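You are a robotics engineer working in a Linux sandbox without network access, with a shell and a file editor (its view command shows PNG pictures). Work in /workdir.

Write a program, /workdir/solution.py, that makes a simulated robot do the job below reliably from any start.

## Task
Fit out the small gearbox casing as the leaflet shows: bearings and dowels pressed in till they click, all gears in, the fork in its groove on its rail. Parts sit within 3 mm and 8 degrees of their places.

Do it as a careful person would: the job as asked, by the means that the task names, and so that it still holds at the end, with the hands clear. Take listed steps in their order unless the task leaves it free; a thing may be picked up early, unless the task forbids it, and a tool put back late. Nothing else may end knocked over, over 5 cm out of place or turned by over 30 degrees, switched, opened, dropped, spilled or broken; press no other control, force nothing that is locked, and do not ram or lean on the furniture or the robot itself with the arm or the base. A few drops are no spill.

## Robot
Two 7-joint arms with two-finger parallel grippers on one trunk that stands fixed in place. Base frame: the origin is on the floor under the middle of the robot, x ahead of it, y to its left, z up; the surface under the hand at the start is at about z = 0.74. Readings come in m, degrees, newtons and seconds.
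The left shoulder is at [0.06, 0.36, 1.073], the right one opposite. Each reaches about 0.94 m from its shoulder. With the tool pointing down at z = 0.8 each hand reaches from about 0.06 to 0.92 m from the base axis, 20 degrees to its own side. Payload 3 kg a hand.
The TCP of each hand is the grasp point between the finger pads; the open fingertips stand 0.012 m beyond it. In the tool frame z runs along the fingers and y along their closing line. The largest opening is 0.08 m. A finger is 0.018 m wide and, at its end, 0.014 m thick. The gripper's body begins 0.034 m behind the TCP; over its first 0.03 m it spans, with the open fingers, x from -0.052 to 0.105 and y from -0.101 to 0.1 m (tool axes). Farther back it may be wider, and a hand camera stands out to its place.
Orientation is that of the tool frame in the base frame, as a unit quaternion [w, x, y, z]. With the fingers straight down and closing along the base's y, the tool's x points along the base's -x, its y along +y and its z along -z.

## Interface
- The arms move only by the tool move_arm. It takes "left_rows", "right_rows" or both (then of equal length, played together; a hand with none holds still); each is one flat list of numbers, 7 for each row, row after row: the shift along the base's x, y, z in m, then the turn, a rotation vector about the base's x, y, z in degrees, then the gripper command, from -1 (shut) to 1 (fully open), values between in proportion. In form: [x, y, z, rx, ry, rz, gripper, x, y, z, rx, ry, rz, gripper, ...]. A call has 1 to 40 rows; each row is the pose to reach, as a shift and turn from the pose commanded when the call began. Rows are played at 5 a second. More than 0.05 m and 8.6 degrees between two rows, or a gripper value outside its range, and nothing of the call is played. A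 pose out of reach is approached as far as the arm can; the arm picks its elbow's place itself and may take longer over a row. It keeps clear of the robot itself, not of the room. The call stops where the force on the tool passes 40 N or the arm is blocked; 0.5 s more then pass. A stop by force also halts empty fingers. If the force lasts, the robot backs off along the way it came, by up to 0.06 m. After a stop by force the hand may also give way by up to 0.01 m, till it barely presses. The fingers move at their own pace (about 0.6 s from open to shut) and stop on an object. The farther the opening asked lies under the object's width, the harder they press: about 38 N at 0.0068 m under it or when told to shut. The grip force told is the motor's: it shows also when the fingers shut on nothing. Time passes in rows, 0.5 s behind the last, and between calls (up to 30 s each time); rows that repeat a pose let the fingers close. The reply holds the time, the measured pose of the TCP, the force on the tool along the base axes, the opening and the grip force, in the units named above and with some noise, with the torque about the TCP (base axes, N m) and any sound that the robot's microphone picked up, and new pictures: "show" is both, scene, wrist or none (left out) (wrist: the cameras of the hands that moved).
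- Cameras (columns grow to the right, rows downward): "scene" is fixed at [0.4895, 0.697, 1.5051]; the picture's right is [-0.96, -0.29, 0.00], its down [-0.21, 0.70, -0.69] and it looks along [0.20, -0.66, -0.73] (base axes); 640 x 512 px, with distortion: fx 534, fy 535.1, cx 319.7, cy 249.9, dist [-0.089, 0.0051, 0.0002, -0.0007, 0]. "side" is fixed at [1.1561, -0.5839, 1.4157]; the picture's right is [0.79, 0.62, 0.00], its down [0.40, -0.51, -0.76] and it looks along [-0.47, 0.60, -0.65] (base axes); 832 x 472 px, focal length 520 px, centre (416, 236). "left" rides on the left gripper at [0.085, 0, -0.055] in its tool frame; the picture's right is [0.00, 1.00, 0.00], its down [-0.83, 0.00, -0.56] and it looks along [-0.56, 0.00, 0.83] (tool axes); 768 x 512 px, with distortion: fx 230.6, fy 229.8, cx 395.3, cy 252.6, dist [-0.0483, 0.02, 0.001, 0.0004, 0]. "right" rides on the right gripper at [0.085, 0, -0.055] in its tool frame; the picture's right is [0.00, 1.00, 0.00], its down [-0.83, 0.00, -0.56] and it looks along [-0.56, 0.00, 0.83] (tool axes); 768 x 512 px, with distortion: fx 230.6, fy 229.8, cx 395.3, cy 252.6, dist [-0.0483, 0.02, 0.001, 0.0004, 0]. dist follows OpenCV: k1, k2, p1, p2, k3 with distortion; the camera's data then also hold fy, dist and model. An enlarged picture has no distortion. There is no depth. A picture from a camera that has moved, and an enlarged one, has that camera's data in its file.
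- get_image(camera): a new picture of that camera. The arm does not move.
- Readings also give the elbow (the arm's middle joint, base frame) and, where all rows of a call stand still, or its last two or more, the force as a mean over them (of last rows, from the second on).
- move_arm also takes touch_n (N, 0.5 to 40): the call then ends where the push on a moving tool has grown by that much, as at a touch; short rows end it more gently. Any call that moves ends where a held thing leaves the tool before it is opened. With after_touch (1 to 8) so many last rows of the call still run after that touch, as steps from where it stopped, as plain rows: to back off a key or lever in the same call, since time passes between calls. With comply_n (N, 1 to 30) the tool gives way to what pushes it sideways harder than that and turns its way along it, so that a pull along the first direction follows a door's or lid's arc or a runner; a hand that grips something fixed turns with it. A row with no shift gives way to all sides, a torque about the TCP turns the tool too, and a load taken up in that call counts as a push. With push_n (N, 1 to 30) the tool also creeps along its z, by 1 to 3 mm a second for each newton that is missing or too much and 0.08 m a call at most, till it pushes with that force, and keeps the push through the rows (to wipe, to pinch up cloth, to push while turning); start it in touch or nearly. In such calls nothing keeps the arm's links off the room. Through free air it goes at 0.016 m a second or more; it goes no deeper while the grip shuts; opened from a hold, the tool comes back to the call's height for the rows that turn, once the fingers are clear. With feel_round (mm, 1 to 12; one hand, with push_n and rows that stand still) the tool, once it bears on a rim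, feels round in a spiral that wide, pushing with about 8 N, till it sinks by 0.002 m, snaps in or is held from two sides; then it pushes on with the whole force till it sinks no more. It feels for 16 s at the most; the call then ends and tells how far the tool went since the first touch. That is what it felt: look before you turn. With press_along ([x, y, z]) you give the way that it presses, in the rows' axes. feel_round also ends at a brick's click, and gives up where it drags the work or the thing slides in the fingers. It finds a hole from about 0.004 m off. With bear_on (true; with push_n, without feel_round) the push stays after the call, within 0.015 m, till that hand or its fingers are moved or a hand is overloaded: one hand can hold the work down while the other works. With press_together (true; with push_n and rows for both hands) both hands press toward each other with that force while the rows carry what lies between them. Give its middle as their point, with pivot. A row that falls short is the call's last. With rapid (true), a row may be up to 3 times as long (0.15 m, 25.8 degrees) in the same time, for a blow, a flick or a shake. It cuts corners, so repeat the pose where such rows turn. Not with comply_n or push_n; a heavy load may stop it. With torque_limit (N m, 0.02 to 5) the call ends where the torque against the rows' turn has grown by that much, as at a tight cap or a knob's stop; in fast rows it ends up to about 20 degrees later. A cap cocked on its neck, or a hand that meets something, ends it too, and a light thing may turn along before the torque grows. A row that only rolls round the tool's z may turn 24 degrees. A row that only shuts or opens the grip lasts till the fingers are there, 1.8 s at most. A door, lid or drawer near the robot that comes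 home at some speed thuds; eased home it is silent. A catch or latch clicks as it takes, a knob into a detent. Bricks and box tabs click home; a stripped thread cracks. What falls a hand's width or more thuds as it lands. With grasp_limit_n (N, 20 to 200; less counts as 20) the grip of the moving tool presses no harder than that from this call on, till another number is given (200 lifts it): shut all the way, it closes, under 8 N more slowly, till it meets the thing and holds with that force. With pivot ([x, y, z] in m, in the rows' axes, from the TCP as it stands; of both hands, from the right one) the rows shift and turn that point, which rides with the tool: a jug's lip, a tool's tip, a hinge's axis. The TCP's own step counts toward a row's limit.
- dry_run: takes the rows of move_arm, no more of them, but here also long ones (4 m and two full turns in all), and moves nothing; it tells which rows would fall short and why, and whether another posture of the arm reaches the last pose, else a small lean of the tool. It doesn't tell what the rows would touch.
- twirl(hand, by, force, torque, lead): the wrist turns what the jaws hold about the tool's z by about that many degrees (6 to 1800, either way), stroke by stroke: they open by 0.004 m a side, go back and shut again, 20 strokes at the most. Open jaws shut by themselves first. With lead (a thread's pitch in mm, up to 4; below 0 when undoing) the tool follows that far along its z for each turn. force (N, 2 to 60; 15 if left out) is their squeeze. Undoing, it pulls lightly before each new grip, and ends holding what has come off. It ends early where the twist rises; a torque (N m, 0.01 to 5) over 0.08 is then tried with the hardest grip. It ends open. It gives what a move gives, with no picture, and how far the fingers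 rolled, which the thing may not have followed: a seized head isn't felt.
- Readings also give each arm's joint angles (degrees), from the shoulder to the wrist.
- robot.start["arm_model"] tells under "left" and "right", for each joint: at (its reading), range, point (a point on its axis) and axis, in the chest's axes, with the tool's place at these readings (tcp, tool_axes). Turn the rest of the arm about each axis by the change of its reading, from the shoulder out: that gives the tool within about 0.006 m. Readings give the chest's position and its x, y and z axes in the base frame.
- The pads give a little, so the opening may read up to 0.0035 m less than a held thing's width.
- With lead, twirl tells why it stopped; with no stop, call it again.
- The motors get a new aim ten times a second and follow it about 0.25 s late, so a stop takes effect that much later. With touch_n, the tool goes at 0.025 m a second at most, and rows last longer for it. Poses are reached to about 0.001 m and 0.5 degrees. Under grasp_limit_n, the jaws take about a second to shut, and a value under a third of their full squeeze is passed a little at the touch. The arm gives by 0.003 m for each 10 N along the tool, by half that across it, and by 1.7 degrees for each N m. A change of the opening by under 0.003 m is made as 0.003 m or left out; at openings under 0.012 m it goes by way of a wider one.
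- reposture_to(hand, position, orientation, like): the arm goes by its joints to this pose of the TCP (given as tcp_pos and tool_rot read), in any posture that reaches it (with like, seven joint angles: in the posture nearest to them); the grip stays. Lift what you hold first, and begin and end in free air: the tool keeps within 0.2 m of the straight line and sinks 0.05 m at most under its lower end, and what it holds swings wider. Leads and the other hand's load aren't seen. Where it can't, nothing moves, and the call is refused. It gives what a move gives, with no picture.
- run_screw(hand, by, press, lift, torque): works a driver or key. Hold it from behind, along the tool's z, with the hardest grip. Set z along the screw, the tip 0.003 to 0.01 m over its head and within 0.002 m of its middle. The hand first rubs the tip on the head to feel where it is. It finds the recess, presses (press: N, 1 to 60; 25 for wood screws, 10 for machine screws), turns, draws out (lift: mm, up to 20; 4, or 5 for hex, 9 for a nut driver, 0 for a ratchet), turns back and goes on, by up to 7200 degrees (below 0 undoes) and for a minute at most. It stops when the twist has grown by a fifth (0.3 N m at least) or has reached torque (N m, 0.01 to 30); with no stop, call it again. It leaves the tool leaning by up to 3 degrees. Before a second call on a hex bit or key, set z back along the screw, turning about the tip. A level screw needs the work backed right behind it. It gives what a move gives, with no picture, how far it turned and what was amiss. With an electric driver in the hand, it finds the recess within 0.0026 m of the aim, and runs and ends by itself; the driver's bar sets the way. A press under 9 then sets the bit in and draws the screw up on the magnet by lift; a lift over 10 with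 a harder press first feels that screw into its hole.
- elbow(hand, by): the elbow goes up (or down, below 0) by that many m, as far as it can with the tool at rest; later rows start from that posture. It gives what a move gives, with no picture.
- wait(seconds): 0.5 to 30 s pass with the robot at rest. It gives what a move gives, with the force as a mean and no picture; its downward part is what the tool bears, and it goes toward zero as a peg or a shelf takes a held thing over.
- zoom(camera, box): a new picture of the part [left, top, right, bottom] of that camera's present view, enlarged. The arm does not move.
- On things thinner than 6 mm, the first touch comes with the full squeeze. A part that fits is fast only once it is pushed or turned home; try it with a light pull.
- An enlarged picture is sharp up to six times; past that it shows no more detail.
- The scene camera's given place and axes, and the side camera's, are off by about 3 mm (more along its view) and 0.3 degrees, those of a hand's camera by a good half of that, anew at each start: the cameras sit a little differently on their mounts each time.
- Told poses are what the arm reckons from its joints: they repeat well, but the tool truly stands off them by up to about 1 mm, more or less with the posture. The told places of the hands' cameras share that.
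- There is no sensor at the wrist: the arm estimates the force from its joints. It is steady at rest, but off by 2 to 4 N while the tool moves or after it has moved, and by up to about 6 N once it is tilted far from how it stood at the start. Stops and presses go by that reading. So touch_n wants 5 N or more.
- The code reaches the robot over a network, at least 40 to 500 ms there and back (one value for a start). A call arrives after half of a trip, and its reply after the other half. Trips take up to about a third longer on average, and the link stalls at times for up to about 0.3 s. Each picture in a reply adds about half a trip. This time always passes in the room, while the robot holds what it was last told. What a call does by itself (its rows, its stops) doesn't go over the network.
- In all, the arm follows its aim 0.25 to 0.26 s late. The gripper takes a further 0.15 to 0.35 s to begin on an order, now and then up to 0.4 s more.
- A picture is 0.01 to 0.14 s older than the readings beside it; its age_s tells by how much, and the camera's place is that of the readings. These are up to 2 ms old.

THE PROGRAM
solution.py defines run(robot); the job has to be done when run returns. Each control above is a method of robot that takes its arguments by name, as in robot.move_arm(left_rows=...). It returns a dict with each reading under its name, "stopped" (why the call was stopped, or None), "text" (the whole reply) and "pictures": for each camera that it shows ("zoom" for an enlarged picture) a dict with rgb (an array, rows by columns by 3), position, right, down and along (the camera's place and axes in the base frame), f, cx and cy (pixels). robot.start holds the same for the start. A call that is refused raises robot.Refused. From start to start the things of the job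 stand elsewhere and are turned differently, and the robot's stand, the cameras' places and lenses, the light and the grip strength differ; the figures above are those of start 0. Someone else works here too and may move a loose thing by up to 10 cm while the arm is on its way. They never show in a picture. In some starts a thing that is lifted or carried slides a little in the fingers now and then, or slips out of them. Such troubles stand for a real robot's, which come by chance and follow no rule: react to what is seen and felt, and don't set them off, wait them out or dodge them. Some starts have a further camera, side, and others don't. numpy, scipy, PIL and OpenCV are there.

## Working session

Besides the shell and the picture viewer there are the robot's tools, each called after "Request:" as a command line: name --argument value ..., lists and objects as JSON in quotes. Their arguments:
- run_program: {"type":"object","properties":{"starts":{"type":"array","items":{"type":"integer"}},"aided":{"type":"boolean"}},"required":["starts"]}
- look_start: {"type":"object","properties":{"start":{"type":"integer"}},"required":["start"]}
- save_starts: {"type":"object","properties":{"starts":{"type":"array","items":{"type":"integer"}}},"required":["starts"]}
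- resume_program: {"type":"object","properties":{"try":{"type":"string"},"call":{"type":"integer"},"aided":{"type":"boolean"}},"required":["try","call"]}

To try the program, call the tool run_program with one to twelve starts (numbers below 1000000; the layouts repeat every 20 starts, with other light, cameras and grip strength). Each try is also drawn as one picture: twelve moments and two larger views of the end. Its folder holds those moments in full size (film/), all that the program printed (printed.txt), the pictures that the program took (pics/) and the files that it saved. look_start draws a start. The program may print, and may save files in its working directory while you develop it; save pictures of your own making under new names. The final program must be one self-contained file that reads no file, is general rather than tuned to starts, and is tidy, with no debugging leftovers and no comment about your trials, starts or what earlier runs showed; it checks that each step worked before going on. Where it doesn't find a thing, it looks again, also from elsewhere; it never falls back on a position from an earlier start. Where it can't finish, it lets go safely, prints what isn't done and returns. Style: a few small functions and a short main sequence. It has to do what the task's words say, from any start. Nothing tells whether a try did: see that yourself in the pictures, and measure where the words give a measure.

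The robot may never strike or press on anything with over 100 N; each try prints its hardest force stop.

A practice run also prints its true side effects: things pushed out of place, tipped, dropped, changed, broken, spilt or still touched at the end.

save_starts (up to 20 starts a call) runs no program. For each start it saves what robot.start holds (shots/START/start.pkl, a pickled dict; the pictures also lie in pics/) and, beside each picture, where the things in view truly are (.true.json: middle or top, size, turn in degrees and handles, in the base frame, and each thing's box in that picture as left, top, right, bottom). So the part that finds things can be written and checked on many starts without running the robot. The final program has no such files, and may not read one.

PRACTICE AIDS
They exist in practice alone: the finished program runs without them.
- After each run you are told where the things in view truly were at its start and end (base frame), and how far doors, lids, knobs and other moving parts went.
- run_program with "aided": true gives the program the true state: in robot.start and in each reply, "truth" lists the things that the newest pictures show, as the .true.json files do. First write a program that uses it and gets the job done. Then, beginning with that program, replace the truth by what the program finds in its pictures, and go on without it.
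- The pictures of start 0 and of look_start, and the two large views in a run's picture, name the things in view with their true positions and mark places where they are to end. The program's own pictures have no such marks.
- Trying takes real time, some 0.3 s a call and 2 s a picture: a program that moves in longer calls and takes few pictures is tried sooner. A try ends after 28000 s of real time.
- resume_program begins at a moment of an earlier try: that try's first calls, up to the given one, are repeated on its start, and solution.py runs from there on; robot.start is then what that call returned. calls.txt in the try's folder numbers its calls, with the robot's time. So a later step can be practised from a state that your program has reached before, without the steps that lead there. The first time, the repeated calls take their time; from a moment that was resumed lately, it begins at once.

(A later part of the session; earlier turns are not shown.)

```bash
cd /workdir && cat src/g_work.py | head -c 29000
```

```text
HOVER, DRAG, DOWEL_LENGTH = 42, 35, 22
FORK_HEIGHTS = (1.6, 0.6, 2.8)


def best_plan(bench, part, seat, arms):
    """The best way to the seat, or else to a place where the part can be taken anew; None if there is neither."""
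    ways = list(pinches(bench.relief(part), part))
    relief = bench.relief_with([other for other in bench.loose if other is not part])
    stands = [s for s in STANDS if s.kind is part.kind and s.at != seat.at
              and all(apart(p.middle, bench.casing(s.entry)) > 25 for p in bench.loose)]
    options = list(plans(arms, ways, relief, bench.casing, [seat] + stands))
    if not options and part.kind.flat:
        x, y, z = bench.casing.inv()(relief.free_spots(part.middle)[0])
        options = plans(arms, ways, relief, bench.casing, [Seat('board', part.kind, (x, y), z, z + 18)])
    plan = min(options, key=lambda plan: plan.cost + 1.5 * (plan.seat != seat), default=None)
    note_plan(bench, plan)  #D
    return plan


def grasp(bench, arm, part, tool):
    """Goes down to a pose with the fingers set, or far enough to have the part between them, and shuts them."""
    bench.travel(arm, tool.raised(20))
    if not arm.lower(tool, step=4):
        arm.move(arm.pose.raised(1.5))
        if contact(part.kind, arm.pose.inv() * part.pose) < 7:
            raise Trouble('the fingers met something on the way down')
    arm.set_opening(0)


def let_go(arm, back=0):
    """Opens the fingers just enough, draws them back that far and lifts them clear."""
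    arm.plan = None
    if arm.opening == 0:
        arm.set_opening(min(round(arm.width) + FINGER_PLAY + 1, 80))
    if back:
        arm.move(arm.pose * Pose(-back * UP), step=8)
    clear = arm.pose.raised(HOVER)
    if not arm.move(clear, step=15):
        arm.move(clear, step=15)


def take(bench, arm, part, options, width):
    """Pinches a part across that width by the best of these costs and tool poses; gives the arm that holds it."""
    arm, tool = bench.go_to_best(options, [arm], width + 8, HOVER, part)
    grasp(bench, arm, part, tool)
    if abs(arm.width - width) > 3:
        bench.doubt(part)
        raise Trouble(f'the fingers missed the {part.kind.name}')
    bench.loose.remove(part)
    arm.plan = Plan(0, arm, part.kind, tool, tool.inv() * unrolled(part.pose), None, None)
    return arm


def lay_down(bench, arm, tilt, room, gives=(0,)):
    """Lays the part that an arm holds on the board with that tilt, where it has that much room.

    The hand may stay more upright by one of the gives; the part then turns that far in the fingers as it lands.
    """
    kind, hold, relief, options = arm.plan.kind, arm.plan.hold, bench.relief(), []
    for spot, more, give in itertools.product(relief.free_spots(arm.pose.pos, room), range(0, 360, 30), gives):
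        heading = (arm.pose * hold).heading + more
        skin = kind.shape.skin @ leaning(heading, tilt).T
        laid = Pose(spot - (*(skin.min(0) + skin.max(0))[:2] / 2, skin[:, 2].min()), leaning(heading, tilt))
        tool = Pose(laid(hold.inv().pos), leaning(heading, tilt + give) @ hold.rot.T)
        short = shortfall(relief, tool, kind)
        tool = tool.raised(short)
        cost = short / 3 + give / 12 + relief.crowding(tool, kind.width + 8) + arm.effort(tool)
        options.append((cost, tool, laid, give))
    costs, tools, *_ = zip(*options)
    _, tool, laid, give = options[np.argmin(costs + arm.rehearse(tools)[0])]
    note('lay', len(tools), arm.coords(tool), give, tool.pos - laid(hold.inv().pos))  #D
    bench.travel(arm, tool.raised(10 + give), hold(kind.shape.skin))
    arm.lower(tool)
    if arm.let_slip():
        raise Trouble(f'the {kind.name} has slipped')
    let_go(arm, back=25)
    bench.loose.append(Part(kind, laid))


def top_grips(relief, dowel, width):
    """Costs and tool poses that pinch a lying dowel from above, across that width."""
    by_ends = width > DOWEL.width
    for flip, skew, side in itertools.product((0, 180), np.linspace(-1, 1, 9), np.linspace(-1, 1, 7)):
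        rot = turn((dowel.pose.heading + 90 * by_ends + flip + 20 * skew) * UP) @ DOWN
        tool = Pose(dowel.middle + side * (6 if by_ends else 11) * rot[:, 0] + (7 + TIP_GAP) * UP, rot)
        lift = np.clip(0.3 - relief.gap(tool, hand_points(width + 8), 1), 0, 2)
        yield skew ** 2 + side ** 2 + lift / 2, tool.raised(lift)


def pull_clear(bench, arm, dowel):
    """Takes a dowel by its sides or its ends and lays it where there is room."""
    relief, widths = bench.relief(dowel), [DOWEL.width] + [DOWEL_LENGTH] * (dowel.pose.tilt > 75)
    width = min(widths, key=lambda width: min(
        cost + relief.crowding(tool, width + 8) for cost, tool in top_grips(relief, dowel, width)))
    note('pull clear by', width)  #D
    lay_down(bench, take(bench, arm, dowel, top_grips(relief, dowel, width), width), dowel.pose.tilt, 32)


def turn_over(bench, arm, shaft):
    """Takes a shaft that rests on its top by the foot, and lays it down with its top up."""
    kind, pose = shaft.kind, unrolled(shaft.pose)
    options = [(abs(pitch + 110) / 8 - flip / 100, pose * Pose(6.5 * UP, turn((0, pitch, 0)) @ turn(flip * UP) @ DOWN))
               for pitch in range(-125, -100, 5) for flip in (0, 180)]
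    note('turn over')  #D
    arm = take(bench, arm, shaft, options, 2 * kind.shape.solids[0, 0])
    lay_down(bench, arm, max(66, kind.tilts[-1]), 44, gives=range(0, 33, 8))
    bench.lose(bench.loose[-1])


def drag_clear(bench, arm, part):
    """Presses the shut fingers on a part that is hemmed in, and draws it to where it has more room."""
    relief, cloud = bench.relief(part), part.cloud
    way = min(circle(DRAG, 0)[::2, :3], key=lambda way: sum(
        np.mean(relief.gaps(Pose(share * way), cloud, 8) < -4) for share in np.linspace(0.2, 1.4, 7)))
    top, options = cloud[cloud[:, 2] > cloud[:, 2].max() - 1.5].mean(0), []
    for yaw, lean, ahead in itertools.product(range(0, 360, 15), (0, 15), (0, 6, 12)):
        rot = turn(lean * np.cross(UP, unit(way))) @ turn(yaw * UP) @ DOWN
        tool = Pose(top + ahead * unit(way), rot)
        tool = tool.raised(top[2] + 1.5 - tool(hand_points(0))[:, 2].min())
        options.append((lean / 30 + ahead / 30 + relief.crowding(tool.shifted(way), 0), tool))
    arm, tool = bench.go_to_best(options, [arm], 0, 15, part)
    note('drag', way, arm.coords(tool))  #D
    arm.lower(tool)
    arm.push_down(8, rows=5)
    arm.move(arm.pose.shifted(way), step=3, push_n=8.0, press_along=[0, 0, -1])
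    arm.move(arm.pose.raised(HOVER), step=15)
    part.pose = part.pose.shifted(way)


def remedy(bench, part, plan):
    """What has to be done first to a part that the fingers cannot take well as it lies; None if nothing."""
    if part.kind is DOWEL:
        relief = bench.relief(part)
        poor = plan is None or part.pose.tilt > 60 and (
            contact(DOWEL, plan.hold) < 7 or relief.crowding(plan.pick, DOWEL.width + FINGER_PLAY) > 1)
        return pull_clear if poor and np.linalg.norm(relief.free_spots(part.middle)[0] - part.middle) > 12 else None
    if plan is None and part.kind in SHAFTS and part.pose.tilt > 95:
        return turn_over
    return drag_clear if plan is None and part.score > 0.85 else None


def pick(bench, seat, looker, view, part):
    """Grips a part for the seat; gives the arm that holds it, or None if the part had to be moved first."""
    kind, plan = part.kind, best_plan(bench, part, seat, bench.arms)
    if step := remedy(bench, part, plan):
        tools = [(0, Pose(part.middle + (40 + kind.size / 2) * UP, turn(yaw * UP) @ DOWN)) for yaw in range(0, 360, 30)]
        arm, _ = bench.go_to_best(tools, [looker], opening=30)
        bench.look_close(arm, part, [view] if arm is looker else [])
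        return step(bench, arm, part)
    views = {looker: [view]}
    for _ in range(3):
        if plan:
            arm, expected, plan.arm.opening = plan.arm, part.pose, kind.width + FINGER_PLAY
            bench.travel(arm, plan.pick.raised(HOVER))
            views[arm] = [bench.look_close(arm, part, views.get(arm, []))]
            plan = best_plan(bench, part, seat, [arm])
            if np.linalg.norm(part.pose(kind.shape.skin) - expected(kind.shape.skin), axis=1).max() < 9:
                break
    if not plan:
        bench.doubt(part)
        raise Trouble(f'there is no room to take the {kind.name}')
    grasp(bench, arm, part, plan.pick)
    if not holds(arm, kind):
        bench.doubt(part)
        raise Trouble(f'the fingers missed the {kind.name}')
    bench.loose.remove(part)
    bench.ear.clicked = False
    arm.plan = plan._replace(hold=centred(arm.pose.inv() * plan.pick * plan.hold, kind))
    return arm


def holds(arm, kind):
    return abs(arm.width - (kind.width - 1)) < 2.5


def centred(hold, kind):
    """The part in the tool once the pads have pushed its axis into the plane between them."""
    point = (kind.grip - 6) * UP
    rot = turn(np.degrees(np.cross(hold.axis, unit(hold.axis * (1, 0, 1))))) @ hold.rot
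    return Pose(hold(point) * (1, 0, 1) - rot @ point, rot)


def spun(view, pose, screens):
    """The fork's pose, turned about its hub so that the prongs lie best on what has the hub's colour."""
    def yellow(pts):
        return view.sample(view.blurred(1), pts[None])[0] @ (0, 1, -1)

    def cover(spin):
        pts = view.visible(PRONGS, pose * Pose(rot=turn(spin * UP)), screens)[:, :3]
        return (np.clip((yellow(pts) - 0.7 * hub) / 0.1, -1, 1).sum() if len(pts) else 0) - abs(spin) / 5

    hub = np.median(yellow(pose(circle(8, 28)[:, :3])))
    return pose * Pose(rot=turn(max(range(-30, 31), key=cover) * UP))


def look_in_hand(arm):
    """Measures how the part sits in the fingers."""
    kind, hold = arm.plan.kind, centred(arm.plan.hold, arm.plan.kind)
    if not holds(arm, kind):
        raise Trouble(f'the {kind.name} has slipped')
    view = arm.look((arm.pose * hold)(kind.shape.skin), margin=12)
    screens, axis = [(hand_screen(round(arm.width)), arm.pose)], unit(hold.axis * (1, 0, 1))
    frame = arm.pose * Pose(hold(hold.inv()(6 * UP) * UP), np.c_[np.cross((0, 1, 0), axis), (0, 1, 0), axis])

    def fit_from(x=0, z=0, pitch=0):
        start = frame * Pose((x, 0, z), turn((0, pitch, 0))) * frame.inv() * arm.pose * hold
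        found, share = fit([view], kind.shape, start, (0.6, 0.15, 0.8, 0.2, 1, 1), frame, screens)
        return found, share * (1 - abs(pitch) / 250)

    pose, quality = fit_from()
    if quality < 0.9 * kind.usual:
        most = max(24, 1000 / kind.size)
        slides = itertools.product((-2, 0, 2), range(-9, 7, 3), spaced(-most, most, 4.5))
        pose, quality = max([(pose, 1.15 * quality), *itertools.starmap(fit_from, slides)], key=by_quality)
    if kind is FORK:
        pose, quality = fit([view], kind.shape, spun(view, pose, screens), (0.3, 0.1, 0.3, 0.1, 0.5, 1), frame, screens)
    note_hold(arm, kind, hold, pose, frame, quality)  #D
    show('hand', view, kind.shape, pose, screens)  #D
    if quality < 0.4 * kind.usual:
        raise Trouble(f'the {kind.name} is not seen in the fingers')
    arm.plan = arm.plan._replace(hold=arm.pose.inv() * pose)


def aim(bench, arm):
    """Measures the part in the hand and the casing around its seat."""
    look_in_hand(arm)
    bench.look_at_casing(arm, arm.plan.seat)


def home_pose(bench, arm):
    """The tool's pose with the part that it holds home."""
    return bench.casing * arm.plan.home * arm.plan.hold.inv()


def replan(bench, arm):
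    """Chooses anew how the part is turned in its seat, for the way it now sits in the fingers."""
    plan, options = arm.plan, []
    for cost, home in places(bench.relief(), bench.casing, plan.seat, plan.hold):
        tool = bench.casing * home * plan.hold.inv()
        options.append((cost + arm.strain(tool) + arm.effort(tool), home))
    cost, home = cheapest(options + [(np.inf, None)])
    arm.plan = plan._replace(home=home if cost < 10 else None)
    note('replan', cost)  #D
    if arm.plan.home is None:
        raise Trouble(f'the {plan.kind.name} has turned too far in the fingers')


def line_up(bench, arm):
    """Brings the part to just over its seat, measuring on the way."""
    seat = arm.plan.seat
    over = (seat.mouth - seat.foot) * UP - FORK_RUN * (seat.kind is FORK) * bench.casing.rot[:, 1]
    for _ in range(3):
        held = arm.plan.hold
        bench.travel(arm, home_pose(bench, arm).shifted(over).raised(45), held(seat.kind.shape.skin))
        aim(bench, arm)
        if held.angle_to(arm.plan.hold) < 7 and arm.strain(home_pose(bench, arm)) < 6:
            break
        replan(bench, arm)
    arm.go(home_pose(bench, arm).shifted(over).raised(45), step=10)
    if not arm.lower(home_pose(bench, arm).shifted(over).raised(10), step=5):
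        raise Trouble(f'the {seat.kind.name} met something over its seat')
    aim(bench, arm)


def sink(arm, goal):
    """Lowers a part into a hole, easing it in if it sticks and feeling round if it stands on the rim.

    Tells whether it went in.
    """
    def short():
        return arm.pose.pos[2] - goal.pos[2] > (3.9 if arm.plan.kind is DOWEL else 3.2)

    push = np.clip(7 + arm.force[2], 4, 11)
    if not arm.lower(goal) and not arm.let_slip():
        arm.push_down(push, wiggle=0.8)
    if short() and not arm.let_slip():
        arm.play([arm.pose] * 5, push_n=9, feel_round=3, press_along=[0, 0, -1])
    note('depth', arm.pose.pos - goal.pos)  #D
    return not short() and not arm.let_slip()


def insert(bench, arm):
    """Puts the part straight down into its seat, as far as the fingers can go with it."""
    seat, home = arm.plan.seat, home_pose(bench, arm)
    arm.go(home.raised(seat.mouth - seat.foot + 3), step=10)
    compare('over', bench, arm, seat.kind, arm.pose * arm.plan.hold)  #D
    if not sink(arm, home.raised(shortfall(bench.relief(), home, seat.kind))):
        raise Trouble(f'the {seat.kind.name} did not go in')


def slide_in(bench, arm, height):
    """Slides the fork sideways into its groove, that far over its place, and lowers it on the rail's boss."""
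    home = home_pose(bench, arm)
    level = home.raised(height)
    start = level.shifted(-FORK_RUN * bench.casing.rot[:, 1])
    arm.go(start.raised(12), step=10)
    if not arm.lower(start, step=4):
        raise Trouble('the fork met something beside its groove')
    if not arm.lower(level, step=1.2, touch=7) and not arm.at(level, 2.2):
        arm.move(start, step=4)
        raise Trouble('the fork did not go into its groove')
    arm.move(home.raised(0.6))


def deliver(bench, arm):
    """Gets the part that an arm holds into its seat, with a fresh start if it does not go in."""
    kind = arm.plan.kind
    for height in FORK_HEIGHTS:
        try:
            line_up(bench, arm)
            return slide_in(bench, arm, height) if kind is FORK else insert(bench, arm)
        except Trouble as trouble:
            note('!! again:', str(trouble))  #D
            if height == FORK_HEIGHTS[-1] or not holds(arm, kind) or arm.plan.home is None:
                raise trouble
            arm.move(arm.pose.raised(15), step=5)


def sits(bench, part, seat):
    """Whether a part, as it was seen, is in that seat."""
    middle = part.kind.core.mean(0) * UP
    highest = min(seat.mouth - seat.foot - 1.2, 5) if seat.press else 3
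    for pose in [part.pose] + [flipped(part.kind, part.pose)] * part.kind.two_way:
        off = seat.pose.inv() * bench.casing.inv() * pose
        x, y, z = off(middle) - middle
        if np.hypot(x, y) < 3 and -3 - seat.press < z < highest and off.tilt < 7:
            return part.kind is not FORK or abs(off.yaw) < 12
    return False


def look_at_released(bench, arm, kind, pose):
    """The part that was let go at that pose, as it is seen now."""
    view, screens = arm.look(pose(kind.shape.skin)), bench.screens(arm)
    seen, quality = fit([view], kind.shape, pose, (1, 1, 2, 2, 2, 2), screens=screens, reaches=(1.8, 1.2, 0.7, 0.4))
    note('check', quality / kind.usual, seen(kind.core.mean(0)) - pose(kind.core.mean(0)), seen.tilt)  #D
    show('check', view, kind.shape, seen, screens)  #D
    compare('check', bench, arm, kind, seen)  #D
    return Part(kind, seen, quality / kind.usual)


def push_on(bench, seat):
    """Pushes on a seat's part with the shut fingers, harder till it clicks; gives how far it then stands proud."""
    top = bench.casing((*seat.at, seat.foot + seat.kind.shape.height + 1))
    tools = [(0, Pose(top + 12 * UP, turn(yaw * UP) @ DOWN)) for yaw in range(0, 360, 15)]
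    arm, tool = bench.go_to_best(tools, opening=0, lift=12)
    arm.lower(tool.raised(1.5), step=3)
    arm.push_down(18, rows=6)
    for wiggle in (0, 1.5):
        if not bench.ear.clicked:
            arm.push_down(30, wiggle=wiggle)
    proud = arm.pose.pos[2] - tool.pos[2] + seat.press
    note('press', proud, bench.ear.clicked)  #D
    arm.go(tool.raised(30))
    return proud


def press(bench, seat):
    """Presses a part home and checks by ear and by its height that it is."""
    proud = push_on(bench, seat)
    if not (abs(proud) < 4 if bench.ear.clicked else -2 < proud < 2 + seat.press):
        bench.filled.remove(seat)
        bench.lose(bench.part_in(seat))
        bench.loose.append(Part(seat.kind, bench.casing * seat.pose, 1.5))
        raise Trouble(f'the {seat.name} does not sit in its seat')
    if not bench.ear.clicked and proud > seat.press - 2:
        raise Trouble(f'the {seat.name} did not click')


def press_loosened(bench):
    """Presses on the bearings, through the shafts in them, while one is heard to have come loose."""
    stacks = {seat.at: seat for seat in bench.filled if any(seat.at == at for at, _ in RINGS)}
    for seat in reversed(stacks.values()):
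        if bench.ear.loosened:
            bench.ear.clicked = False
            push_on(bench, seat)
    bench.ear.loosened = 0


def place(bench, arm):
    """Delivers the part that an arm holds and lets go; gives the part as it is then seen."""
    deliver(bench, arm)
    plan, pushed_aside = arm.plan, apart(arm.pose.pos, home_pose(bench, arm).pos) > 1.5
    let_go(arm)
    if pushed_aside:
        bench.look_at_casing(arm, plan.seat)
    return look_at_released(bench, arm, plan.kind, bench.casing * plan.home)


def put_in(bench, seat):
    """One go at a seat: it ends with the part in it, or where it can be taken anew."""
    looker, view, part = bench.locate(seat)
    if not sits(bench, part, seat):
        arm = pick(bench, seat, looker, view, part)
        if arm is None:
            return
        part = place(bench, arm)
        bench.loose.append(Part(part.kind, part.pose, 1.5))
        if part.score < 0.65:
            return bench.lose(part)
    if sits(bench, part, seat):
        bench.loose = [other for other in bench.loose if np.linalg.norm(other.middle - part.middle) > 1]
        bench.filled.append(seat)


def put_back(bench, arm):
    """Sets the part that an arm holds down where it came from."""
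    plan = arm.plan
    skin = plan.hold(plan.kind.shape.skin)
    arm.move(arm.pose.raised(10), step=5)
    bench.travel(arm, plan.pick.raised(HOVER), skin)
    if not arm.lower(plan.pick, step=3) and arm.pose.pos[2] > plan.pick.pos[2] + 10:
        sink(arm, plan.pick)
    bench.loose.append(Part(plan.kind, arm.pose * plan.hold, 1.5))


def recover(bench):
    """Leaves both hands empty and clear after a step went wrong."""
    for arm in bench.arms:
        if arm.plan and not arm.let_slip():
            with contextlib.suppress(Trouble):
                put_back(bench, arm)
        if arm.let_slip():
            bench.lose(Part(arm.plan.kind, arm.pose * arm.plan.hold))
        if arm.pose.pos[2] < bench.casing.pos[2] + 200:
            let_go(arm)
        arm.plan = None
```

```bash
cd /workdir && cat src/g_work.py | tail -c +29001; cat src/h_main.py src/z_debug.py
```

```text
def fit_seat(bench, seat):
    """Tries till the seat has its part, pressed home where it has to be; tells whether it has."""
    bench.turn_to(seat.kind)
    for _ in range(14):
        note('=====', seat.name)  #D
        try:
            if seat not in bench.filled:
                put_in(bench, seat)
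            if seat in bench.filled:
                if seat.press:
                    press(bench, seat)
                press_loosened(bench)
                return True
        except (Trouble, bench.refused) as trouble:
            note('!!', str(trouble))  #D
            print(f'{seat.name}: {trouble}')
            recover(bench)
    return False


def run(robot):
    bench, left = Bench(robot), list(JOB)
    watch(bench, robot)  #D
    try:
        bench.start()
        while left and fit_seat(bench, left[0]):
            left.pop(0)
    except (Trouble, robot.Refused) as trouble:
        print(trouble)
    for arm in bench.arms:
        with contextlib.suppress(Trouble, robot.Refused):
            bench.travel(arm, arm.rest)
    print('Not done: ' + ', '.join(seat.name for seat in left) if left else 'All parts are fitted.')
    finish(bench)  #D


import pickle, time
DBG = dict(n=0, truth={}, t0=time.process_time(), clock=0)
TRUE_NAME = {'ring magnet': 'ring magnet', 'final drive wheel': 'final drive wheel', 'layshaft': 'two-gear layshaft', 'reverse gear': 'reverse gear', 'drive shaft': 'grooved drive shaft', 'selector fork': 'bronze selector fork', 'selector rail': 'selector rail', 'red bearing': 'red-sealed bearing', 'small bearing': 'small sealed bearing', 'dowel': 'locating dowel'}
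LOG = open('log.txt', 'w', buffering=1)
def fmt(x):
    if isinstance(x, (str, bool, np.bool_)) or x is None: return str(x)
    if np.ndim(x): return '(' + ' '.join('%.1f' % v if abs(v) > 5 else '%.2f' % v for v in x) + ')'
    return '%.2f' % x
def note(*a): LOG.write('%5.0f ' % DBG['clock'] + ' '.join(map(fmt, a)) + '\n')
class Spy:
    def __init__(s, robot): s.robot = robot
    def __getattr__(s, k):
        v = getattr(s.robot, k)
        if k not in ('move_arm', 'zoom'): return v
        def f(**kw):
            r = v(**kw); DBG['clock'] = r.get('clock', DBG['clock']); DBG['calls'] = DBG.get('calls', 0) + 1
            if k == 'zoom': DBG['truth'] = r.get('truth', []); DBG['pic'] = r['pictures']['zoom']; DBG['z'] = DBG.get('z', 0) + 1
            return r
        return f
def watch(bench, robot):
    DBG['bench'] = bench
    for a in bench.arms: a.robot = Spy(robot)
def log_play(arm, poses, options):
    r = arm.reply
    extra = [l[:150] for l in r['text'].split('\n') if not l.startswith(('clock', 'left_', 'right_', 'chest', 'right joints', 'left joints', 'stops so', 'truth', 'it sank'))]
    err = arm.told + np.median(arm.biases[-9:], 0) - poses[-1].pos
    DBG.setdefault('moves', []).append((DBG['clock'], arm.side, [pz(p) for p in poses], arm.angles, list(options)))
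    if options or extra or np.abs(err).max() > 1.5:
        note('   mv', arm.side[0], str(len(poses)), ','.join(options), 'at', arm.pose.pos, 'err', err, arm.pose.angle_to(poses[-1]), 'F', r[arm.side + '_ft_force'], 'w', arm.width, 'g', arm.squeeze, 'q', str([round(a) for a in arm.angles]).replace(' ', ''), ' | '.join(extra))
def overlay(view, E, im=None):
    im = view.rgb.copy() if im is None else im
    for u in view.project(E[:, :3]): cv2.circle(im, tuple((u * 16).astype(int).tolist()), 18, (0, 255, 0), -1, cv2.LINE_AA, 4)
    return im
def keep(tag, im, data):
    DBG['n'] += 1; name = 'd%03d_%s' % (DBG['n'], tag); cv2.imwrite(name + '.jpg', im[:, :, ::-1]); note('      pic', name, 'call', str(DBG['calls'] + 2))
    DBG.setdefault('data', {})[name] = dict(data, P={k: v for k, v in DBG['pic'].items() if k != 'rgb'}, z=DBG['z'], truth=DBG['truth'])
    pickle.dump(DBG['data'], open('data.pkl', 'wb'))
def pz(p): return (p.pos, p.rot)
def show(tag, view, shape, pose, screens):
    b = DBG['bench']
    keep(tag, overlay(view, view.visible(shape, pose, screens)), dict(pose=pz(pose), eye=view.eye, casing=pz(b.casing), width=[a.width for a in b.arms], tools=[pz(a.pose) for a in b.arms], hold=DBG.get('hold')))
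def show_parts(bench, view, seen):
    im = view.rgb.copy()
    for p in seen:
        overlay(view, view.visible(p.kind.shape, p.pose)[::2], im); u = view.project(p.middle).astype(int)
        cv2.putText(im, '%s %.2f' % (p.kind.name[:12], p.score), (int(u[0]) - 30, int(u[1]) - 25), 0, 0.45, (255, 255, 0), 1, cv2.LINE_AA)
    note('seen', '; '.join('%s %.2f %s t%.0f' % (p.kind.name, p.score, fmt(bench.casing.inv()(p.middle)), p.pose.tilt) for p in seen))
    keep('seen', im, dict(eye=view.eye, casing=pz(bench.casing)))
def show_leaflet(bench, pose):
    v = View(DBG['pic']); T = [t for t in DBG['truth'] if 'leaf' in t['name']]
    for t in T:
        P = Pose(np.array(t['centre']) * 1000 * (1, 1, 0) + 740 * UP, turn((t['yaw'] + 90) * UP)) * Pose((-96.5, 0, 0))
        note('leaflet est-true', pose.pos - P.pos, pose.yaw - P.yaw)
    keep('leaflet', overlay(v, pose(Leaflet.border(0))), dict(eye=v.eye, casing=pz(bench.casing)))
def compare(tag, bench, arm, kind, pose):
    c = pose([20, 0, 14] if kind is FORK else [0, 0, round(kind.shape.height + 0.6) / 2])
    T = [t for t in DBG['truth'] if t['name'] == TRUE_NAME[kind.name]]
    low = pose(kind.cloud); low = (low[:, 2] - ground(bench.casing, low)).min()
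    msg = ['  ', tag, 'est', c, 'tilt', pose.tilt, 'low', low]
    if T and tag != 'over':
        t = min(T, key=lambda t: np.linalg.norm(np.array(t['centre']) * 1000 - c)); msg += ['est-true', c - np.array(t['centre']) * 1000, 'true tilt', t['tilt']]
    note(*msg)
def note_plan(bench, p):
    if p is None: return note('plan none')
    place = bench.casing * p.home * p.hold.inv()
    note('plan %.1f %s pick(y%.0f t%.0f) place(y%.0f t%.0f) -> %s contact %.1f' % (p.cost, p.arm.side[0], p.arm.coords(p.pick)[5], 180 - p.pick.tilt, p.arm.coords(place)[5], 180 - place.tilt, p.seat.name, contact(p.seat.kind, p.hold)))
def note_hold(arm, kind, hold, pose, frame, quality):
    d = frame.inv() * pose * (arm.pose * hold).inv() * frame
    DBG['hold'] = (kind.name, pz(hold))
    note('hold', quality / kind.usual, 'shift', d.pos, 'rot', Rotation.from_matrix(d.rot).as_rotvec(degrees=True), 'w', arm.width)
    compare('hand', DBG['bench'], arm, kind, pose)
def verdict(bench):
    a = bench.arms[0]; T = []
    for cam in ('scene', 'left', 'right'): T += a.robot.get_image(camera=cam).get('truth', [])
    if not T: return
    for s in JOB:
        c = (bench.casing * s.pose)([20, 0, 14] if s.kind is FORK else [0, 0, round(s.kind.shape.height + 0.6) / 2]) - s.press * UP
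        own = [(np.linalg.norm(np.array(t['centre']) * 1000 - c), t.get('tilt', 0)) for t in T if t['name'] == TRUE_NAME[s.kind.name]]
        e, tilt = min(own + [(999, 0)])
        if e > 3 or 5 < tilt < 175: print('WRONG', s.name, '%.1f' % e, tilt)
def finish(bench):
    verdict(bench)
    pickle.dump(DBG['moves'], open('moves.pkl', 'wb'))
    print('fitted', len(bench.fitted), 'clock', DBG['clock'], 'cpu %.0f' % (time.process_time() - DBG['t0']), 'calls', DBG['calls'])
```

```bash
cd /workdir && cp -r src src_v9 && cp solution.py sol_v9.py && ls runs | tail -30 && cat lg.py show.sh t4.py && grep -n "refit" runs/031_start187/log.txt | tail -20
```

```text
029_start174
029_start175
029_start176
029_start185
029_start205
029_start225
030_start181
030_start183
030_start184
030_start186
030_start187
030_start189
030_start191
030_start194
030_start197
030_start245
030_start265
030_start285
031_start187
031_start200
031_start202
031_start203
031_start207
031_start208
031_start210
031_start212
031_start213
031_start218
031_start219
031_start285
"""summary of runs: python lg.py 014 [-v]"""
import sys,glob,re
for d in sorted(glob.glob('runs/%s_*'%sys.argv[1]),key=lambda d:int(d.split('start')[1])):
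    try: L=open(d+'/log.txt').read().split('\n')
    except: print(d,'no log'); continue
    P=open(d+'/printed.txt').read().strip().split('\n')
    print('##',d[5:],'|',' | '.join(p[:110] for p in P[-2:]))
    seat=''
    for l in L:
        if '=====' in l: seat=l.split('=====')[1].strip()
        bad='!!' in l or 'feel_round' in l or 'comply' in l or 'passed its limit' in l or 'thud' in l or 'plan none' in l or 'blocked' in l or 'left the' in l
        m=re.search(r'hand est.*est-true \((\S+) (\S+) (\S+)\)',l)
        if m and max(abs(float(x)) for x in m.groups())>3: bad=True
        m=re.search(r'^ *\d+ (hold|check) (\S+)',l)
        if m and float(m.group(2))<.45: bad=True
        if bad: print('   ',seat[:12].ljust(12),re.sub(' +',' ',l)[:int(sys.argv[2]) if len(sys.argv)>2 else 150])
#!/bin/bash
grep -v " pic " runs/$1/log.txt | awk -v a=$2 -v b=$3 '$1>=a && $1<=b' | sed 's/  */ /g; s/the force on the tool changed by as much as was asked.*/touch/; s/; the commanded pose.*//; s/stopped in row/stop/; s/ g [0-9.]* q [^ ]*//; s/push_n,feel_round,press_along/FEEL/; s/the \(left\|right\) tool went since the first touch/went/' | cut -c1-${4:-200}
import os,sys,glob,pickle,time,cv2,numpy as np
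sys.path.insert(0,'/workdir'); os.chdir('/tmp'); import solution as S; os.chdir('/workdir')
from solution import *
S.note=lambda *a: print('   ',*map(S.fmt,a)); S.show=S.compare=lambda *a:None
def load(d,name):
    D=pickle.load(open(d+'/data.pkl','rb')); e=D[name]; P=dict(e['P'])
    P['rgb']=cv2.imread(sorted(glob.glob(d+'/pics/*_zoom.png'))[e['z']-1])[:,:,::-1].copy(); v=View(P); v.eye=e['eye']; return v,e
def bench(e,n):
    b=Bench.__new__(Bench); b.casing=Pose(*e['casing']); b.loose,b.filled,b.drops,b.doubted,b.lost=[],JOB[:n],[],[],None; return b
class A: pass
def arm(v,e):
    a=A(); a.pose=v.tool; a.width=min(e['width']); a.look=lambda *x,**k:v; a.plan=None; return a
if __name__=='__main__':
    d='runs/019_start54'
    v0,e0=load(d,'d029_seen'); b=bench(e0,3); P=[p for p in b.parts_in(v0,v0.ground_point((384,256),760),140) if p.kind is MAGNET]
    print([(p.score,p.pose.tilt) for p in P])
    v,e=load(d,'d030_close'); p=Part(MAGNET,Pose(*e['pose']).shifted((0.35,-0.25,2.96))); b.loose=[p]; t=time.time()
    a=arm(v,e); a.width=28; b.look_close(a,p,[v0]); print(p.pose.tilt,b.casing.inv()(p.middle),time.time()-t)
    for name in 'd105_seen d107_seen d110_seen d121_seen d132_seen'.split():
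        v,e=load(d,name); b=bench(e,9); b.drops=[Part(RAIL,b.casing*Pose((-95,160,110)))]; b.loose=[Part(DOWEL,Pose((0,0,0)))]*2; t=time.time()
        b.loose=b.parts_in(v,v.ground_point((384,256),760),210)
        print(name,'%.1fs'%(time.time()-t),[('%.2f'%p.score,b.casing.inv()(p.middle).round(),round(p.pose.tilt)) for p in b.noted(RAIL)])
    d='runs/019_start50'
    for name in sorted(n for n in pickle.load(open(d+'/data.pkl','rb')) if 'casing' in n)[5:9]:
        v,e=load(d,name); b=bench(e,1); a=arm(v,e); t=time.time(); b.look_at_casing(a,JOB[1]); print(name,'%.1fs'%(time.time()-t),b.casing.pos.round(1))
248:  387 refit (-0.35 -0.34 0.54) 0.34 0.05 0.65
254:  391 refit (0.16 -0.15 0.11) 0.33 0.04 0.63
275:  428 refit wide 0.35 0.35
276:  428 refit (-0.08 0.14 -0.68) 0.19 0.11 0.35
282:  434 refit (-0.14 0.45 -0.17) 0.12 0.12 0.47
302:  466 refit (-0.06 -0.12 -0.07) 0.06 0.04 0.40
308:  472 refit (-0.01 -0.02 -0.02) 0.07 0.05 0.43
331:  511 refit (-0.08 0.07 0.48) 0.07 0.04 0.41
337:  516 refit (0.06 0.10 0.17) 0.10 0.04 0.41
360:  552 refit (0.39 -0.54 -0.04) -0.08 0.06 0.38
366:  557 refit (-0.18 -0.11 -0.38) 0.05 0.06 0.53
397:  602 refit wide 0.30 0.31
398:  602 refit (-0.14 -0.14 0.03) 0.04 0.07 0.30
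404:  607 refit wide 0.20 0.26
405:  607 refit (5.7 -5.1 0.13) 0.11 0.16 0.26
700: 1514 refit wide 0.19 0.47
701: 1514 refit (-5.5 5.4 0.04) 0.33 0.14 0.47
707: 1519 refit (0.21 0.22 -0.27) 0.24 0.14 0.48
728: 1550 refit (-0.08 -0.06 0.12) 0.32 0.07 0.51
734: 1556 refit (-0.04 -0.09 -0.07) 0.31 0.11 0.54
```

```bash
cd /workdir && cat t19.py t20.py x3.py x4.py; ls
```

```text
"""Finder in lost mode, old (sol_v8) against new: python t19.py old|new"""
import os,sys,glob,pickle,time,cv2,re,numpy as np,importlib,random
sys.path.insert(0,'/workdir'); os.chdir('/tmp'); new=sys.argv[1]!='old'; S=importlib.import_module('solution' if new else 'sol_v8'); os.chdir('/workdir')
globals().update({k:v for k,v in vars(S).items() if not k.startswith('__')}); cv2.setNumThreads(1)
def load(d,D,name):
    e=D[name]; P=dict(e['P']); P['rgb']=cv2.imread(sorted(glob.glob(d+'/pics/*_zoom.png'))[e['z']-1])[:,:,::-1].copy(); v=View(P); v.eye=e['eye']; return v,e
def true_leaflet(D,e):
    T=[t for x in [e]+list(D.values()) for t in x['truth'] if 'leaf' in t['name']][0]
    return Pose(np.array(T['centre'])*1000*(1,1,0)+740*UP,turn((T['yaw']+90)*UP))*Pose((-97.5,0,0))
random.seed(1); jobs=[]
for d in sorted(glob.glob('runs/02[4-9]_*')+glob.glob('runs/030_*')):
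    if not os.path.exists(d+'/data.pkl'): continue
    n=0; lost=False; own=[]
    for l in open(d+'/log.txt'):
        if '=====' in l:
            m=[s.name for s in JOB].index(l.split('===== ')[1].strip()); lost=(m==n and own and True); n=m; own=own if lost else [1]
        if ' pic ' in l and '_seen' in l and lost: jobs.append((d,l.split()[2],n))
by={}
for j in jobs: by.setdefault((j[0],j[2]),[]).append(j)
jobs=[j for v in by.values() for j in (v if len(v)<=14 else sorted(random.sample(v,14)))]
print(len(jobs),'pictures'); R=[]; last=None
for d,name,n in jobs:
    if d!=last: D=pickle.load(open(d+'/data.pkl','rb')); last=d
    v,e=load(d,D,name); k=JOB[n].kind
    if not e['truth']: continue
    b=Bench.__new__(Bench); b.casing=Pose(*e['casing']); b.leaflet=true_leaflet(D,e); b.loose,b.filled,b.doubted,b.lost=[],JOB[:n],[],k
    b.drops=[b.part_in(JOB[n])] if new else [b.part_in(JOB[n]).middle]
    t=time.process_time(); target=v.eye+(v.ground_point((384,256),760)-v.eye); seen=[p for p in b.parts_in(v,target,210) if p.kind is k]; t=time.process_time()-t
    T=[x for x in e['truth'] if x['name']==TRUE_NAME[k.name] and all(np.linalg.norm(f.pose([0,0,k.shape.height/2])-np.array(x['centre'])*1000)>6 for f in b.fitted if f.kind is k)]
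    res=[]
    for p in seen:
        c=p.pose([20,0,14] if k is FORK else [0,0,k.shape.height/2])
        ok=[x for x in T if np.linalg.norm(c-np.array(x['centre'])*1000)<12 and min(abs(x['tilt']-p.pose.tilt),abs(180-x['tilt']-p.pose.tilt) if k.two_way else 99)<(35 if k is DOWEL else 20)]
        res.append((bool(ok),round(float(p.score),2),b.casing.inv()(p.middle).round().tolist(),round(p.pose.tilt),v.project(p.middle).tolist()))
    R.append((d,name,k.name,t,res))
pickle.dump(R,open('t19_%s.pkl'%sys.argv[1],'wb'))
import pickle,numpy as np,sys
A,B=[pickle.load(open('t19_%s.pkl'%w,'rb')) for w in sys.argv[1:3]]
for k in sorted({r[2] for r in A}):
    out='%-17s n%3d'%(k,sum(r[2]==k for r in A))
    for R in (A,B):
        x=[y for r in R if r[2]==k for y in r[4]]; h=[y[1] for y in x if y[0]]; f=[y[1] for y in x if not y[0]]
        out+=' | hit %3d (>.8 %3d) false %3d (>.8 %2d, >.95 %2d) %.1fs'%(len(h),sum(s>.8 for s in h),len(f),sum(s>.8 for s in f),sum(s>.95 for s in f),np.mean([r[3] for r in R if r[2]==k]))
    print(out)
for a,b in zip(A,B):
    ha,hb=[sorted(y[1] for y in r[4] if y[0]) for r in (a,b)]
    if len(hb)<len(ha) or (ha and min(hb)<min(ha)-.1 and len(ha)==len(hb)): print('worse',a[0][5:],a[1],a[2],[y[1:4] for y in a[4] if y[0]],hb)
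for b in B:
    for y in b[4]:
        if not y[0] and y[1]>.8: print('false',b[0][5:],b[1],b[2],y[1:4])
ARM_MODEL = {'left': {'at': [7.79, -14.97, 7.98, 131.19, 2.27, 63.68, 14.53], 'range': [[-164.0, 164.0], [-99.0, 99.0], [-164.0, 164.0], [6.0, 174.0], [-164.0, 164.0], [-33.0, 179.0], [-209.0, 119.0]], 'point': [[0.06, 0.36, 0.0], [0.06, 0.36, 0.0], [-0.0209, 0.3711, 0.3053], [0.0558, 0.349, 0.3264], [0.4236, 0.2506, 0.2298], [0.4236, 0.2506, 0.2298], [0.5087, 0.2287, 0.1228]], 'axis': [[0.0, 0.0, -1.0], [0.1355, 0.9908, 0.0], [0.2559, -0.035, -0.9661], [0.267, 0.963, 0.0359], [-0.8677, 0.2241, 0.4438], [0.2502, 0.9682, 0.0004], [0.0003, -0.0005, 1.0]], 'slides': [False, False, False, False, False, False, False], 'tcp': [0.5087, 0.2287, 0.0228], 'tool_axes': [[-1.0, -0.0007, 0.0003], [-0.0007, 1.0, 0.0005], [-0.0003, 0.0005, -1.0]]}, 'right': {'at': [12.68, 0.42, 6.17, 129.34, -0.07, 50.22, 18.85], 'range': [[-164.0, 164.0], [-99.0, 99.0], [-164.0, 164.0], [6.0, 174.0], [-164.0, 164.0], [-33.0, 179.0], [-209.0, 119.0]], 'point': [[0.06, -0.36, 0.0], [0.06, -0.36, 0.0], [0.0623, -0.3595, 0.316], [0.1403, -0.3328, 0.3154], [0.4696, -0.2202, 0.1332], [0.4696, -0.2202, 0.1332], [0.5529, -0.1917, 0.0262]], 'axis': [[0.0, 0.0, 1.0], [-0.2196, 0.9756, 0.0], [0.0072, 0.0016, 1.0], [-0.3232, 0.9463, 0.0008], [0.7273, 0.2489, -0.6396], [-0.324, 0.9461, -0.0002], [0.0004, -0.0001, -1.0]], 'slides': [False, False, False, False, False, False, False], 'tcp': [0.5529, -0.1917, -0.0738], 'tool_axes': [[-1.0, -0.0009, -0.0004], [-0.0009, 1.0, -0.0001], [0.0004, -0.0001, -1.0]]}}
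def run(robot):
    robot.start.setdefault('arm_model', ARM_MODEL)
    bench = Bench(robot); watch(bench, robot)
    bench.filled = JOB[:5]
    for arm in bench.arms:
        arm.opening = 80; arm.go(arm.pose.raised(60), arm.rest)
    bench.start()
    bench.loose = [p for p in bench.loose if p.kind is not LAYSHAFT] + [Part(LAYSHAFT, bench.casing * Pose((83, 173, 12)), 0.85)]
    print(fit_seat(bench, JOB[5]))
    finish(bench)
ARM_MODEL = {'left': {'at': [7.79, -14.97, 7.98, 131.19, 2.27, 63.68, 14.53], 'range': [[-164.0, 164.0], [-99.0, 99.0], [-164.0, 164.0], [6.0, 174.0], [-164.0, 164.0], [-33.0, 179.0], [-209.0, 119.0]], 'point': [[0.06, 0.36, 0.0], [0.06, 0.36, 0.0], [-0.0209, 0.3711, 0.3053], [0.0558, 0.349, 0.3264], [0.4236, 0.2506, 0.2298], [0.4236, 0.2506, 0.2298], [0.5087, 0.2287, 0.1228]], 'axis': [[0.0, 0.0, -1.0], [0.1355, 0.9908, 0.0], [0.2559, -0.035, -0.9661], [0.267, 0.963, 0.0359], [-0.8677, 0.2241, 0.4438], [0.2502, 0.9682, 0.0004], [0.0003, -0.0005, 1.0]], 'slides': [False, False, False, False, False, False, False], 'tcp': [0.5087, 0.2287, 0.0228], 'tool_axes': [[-1.0, -0.0007, 0.0003], [-0.0007, 1.0, 0.0005], [-0.0003, 0.0005, -1.0]]}, 'right': {'at': [12.68, 0.42, 6.17, 129.34, -0.07, 50.22, 18.85], 'range': [[-164.0, 164.0], [-99.0, 99.0], [-164.0, 164.0], [6.0, 174.0], [-164.0, 164.0], [-33.0, 179.0], [-209.0, 119.0]], 'point': [[0.06, -0.36, 0.0], [0.06, -0.36, 0.0], [0.0623, -0.3595, 0.316], [0.1403, -0.3328, 0.3154], [0.4696, -0.2202, 0.1332], [0.4696, -0.2202, 0.1332], [0.5529, -0.1917, 0.0262]], 'axis': [[0.0, 0.0, 1.0], [-0.2196, 0.9756, 0.0], [0.0072, 0.0016, 1.0], [-0.3232, 0.9463, 0.0008], [0.7273, 0.2489, -0.6396], [-0.324, 0.9461, -0.0002], [0.0004, -0.0001, -1.0]], 'slides': [False, False, False, False, False, False, False], 'tcp': [0.5529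, -0.1917, -0.0738], 'tool_axes': [[-1.0, -0.0009, -0.0004], [-0.0009, 1.0, -0.0001], [0.0004, -0.0001, -1.0]]}}
def run(robot):
    robot.start.setdefault('arm_model', ARM_MODEL)
    bench = Bench(robot); watch(bench, robot)
    bench.filled = JOB[:2]
    for arm in bench.arms:
        arm.opening = 80; arm.go(arm.pose.raised(60), arm.rest)
    bench.start()
    print(fit_seat(bench, JOB[2]))
    finish(bench)
__pycache__
am.py
ba.py
ba2.py
build.py
ccal.py
dev.py
drops.py
ds.py
dv.py
e1.py
e10.py
e11.py
e12.py
e2.py
e3.py
e4.py
e5.py
e6.py
e7.py
e8.py
e9.py
ed.py
edge.py
fcal.py
fdiag.py
feval.pkl
feval.py
fix.pkl
fset.py
hev.py
ikfit.py
ins.py
ins2.py
ins3.py
lg.py
lib0.py
m1.png
m2.png
mont.py
mount19.npy
mount19b.npy
o1.txt
p1.txt
p2.txt
pcal.py
pics
runs
shots
show.sh
sol_014.py
sol_v8.py
sol_v9.py
solution.py
src
src_v1
src_v2
src_v3
src_v4
src_v5
src_v6
src_v7
src_v8
src_v9
start0
t1.py
t10.py
t11.pkl
t11.py
t12.py
t13.py
t14.py
t15.py
t16.py
t17.py
t18.py
t19.py
t19_new.pkl
t19_old.pkl
t2.py
t20.py
t3.py
t4.py
t5.py
t6.py
t7.pkl
t7.py
t8.py
t9.py
tab.py
tarm.py
tdet.py
tlay.py
tomo.py
tplan.py
x1.py
x2.py
x3.py
x4.py
```

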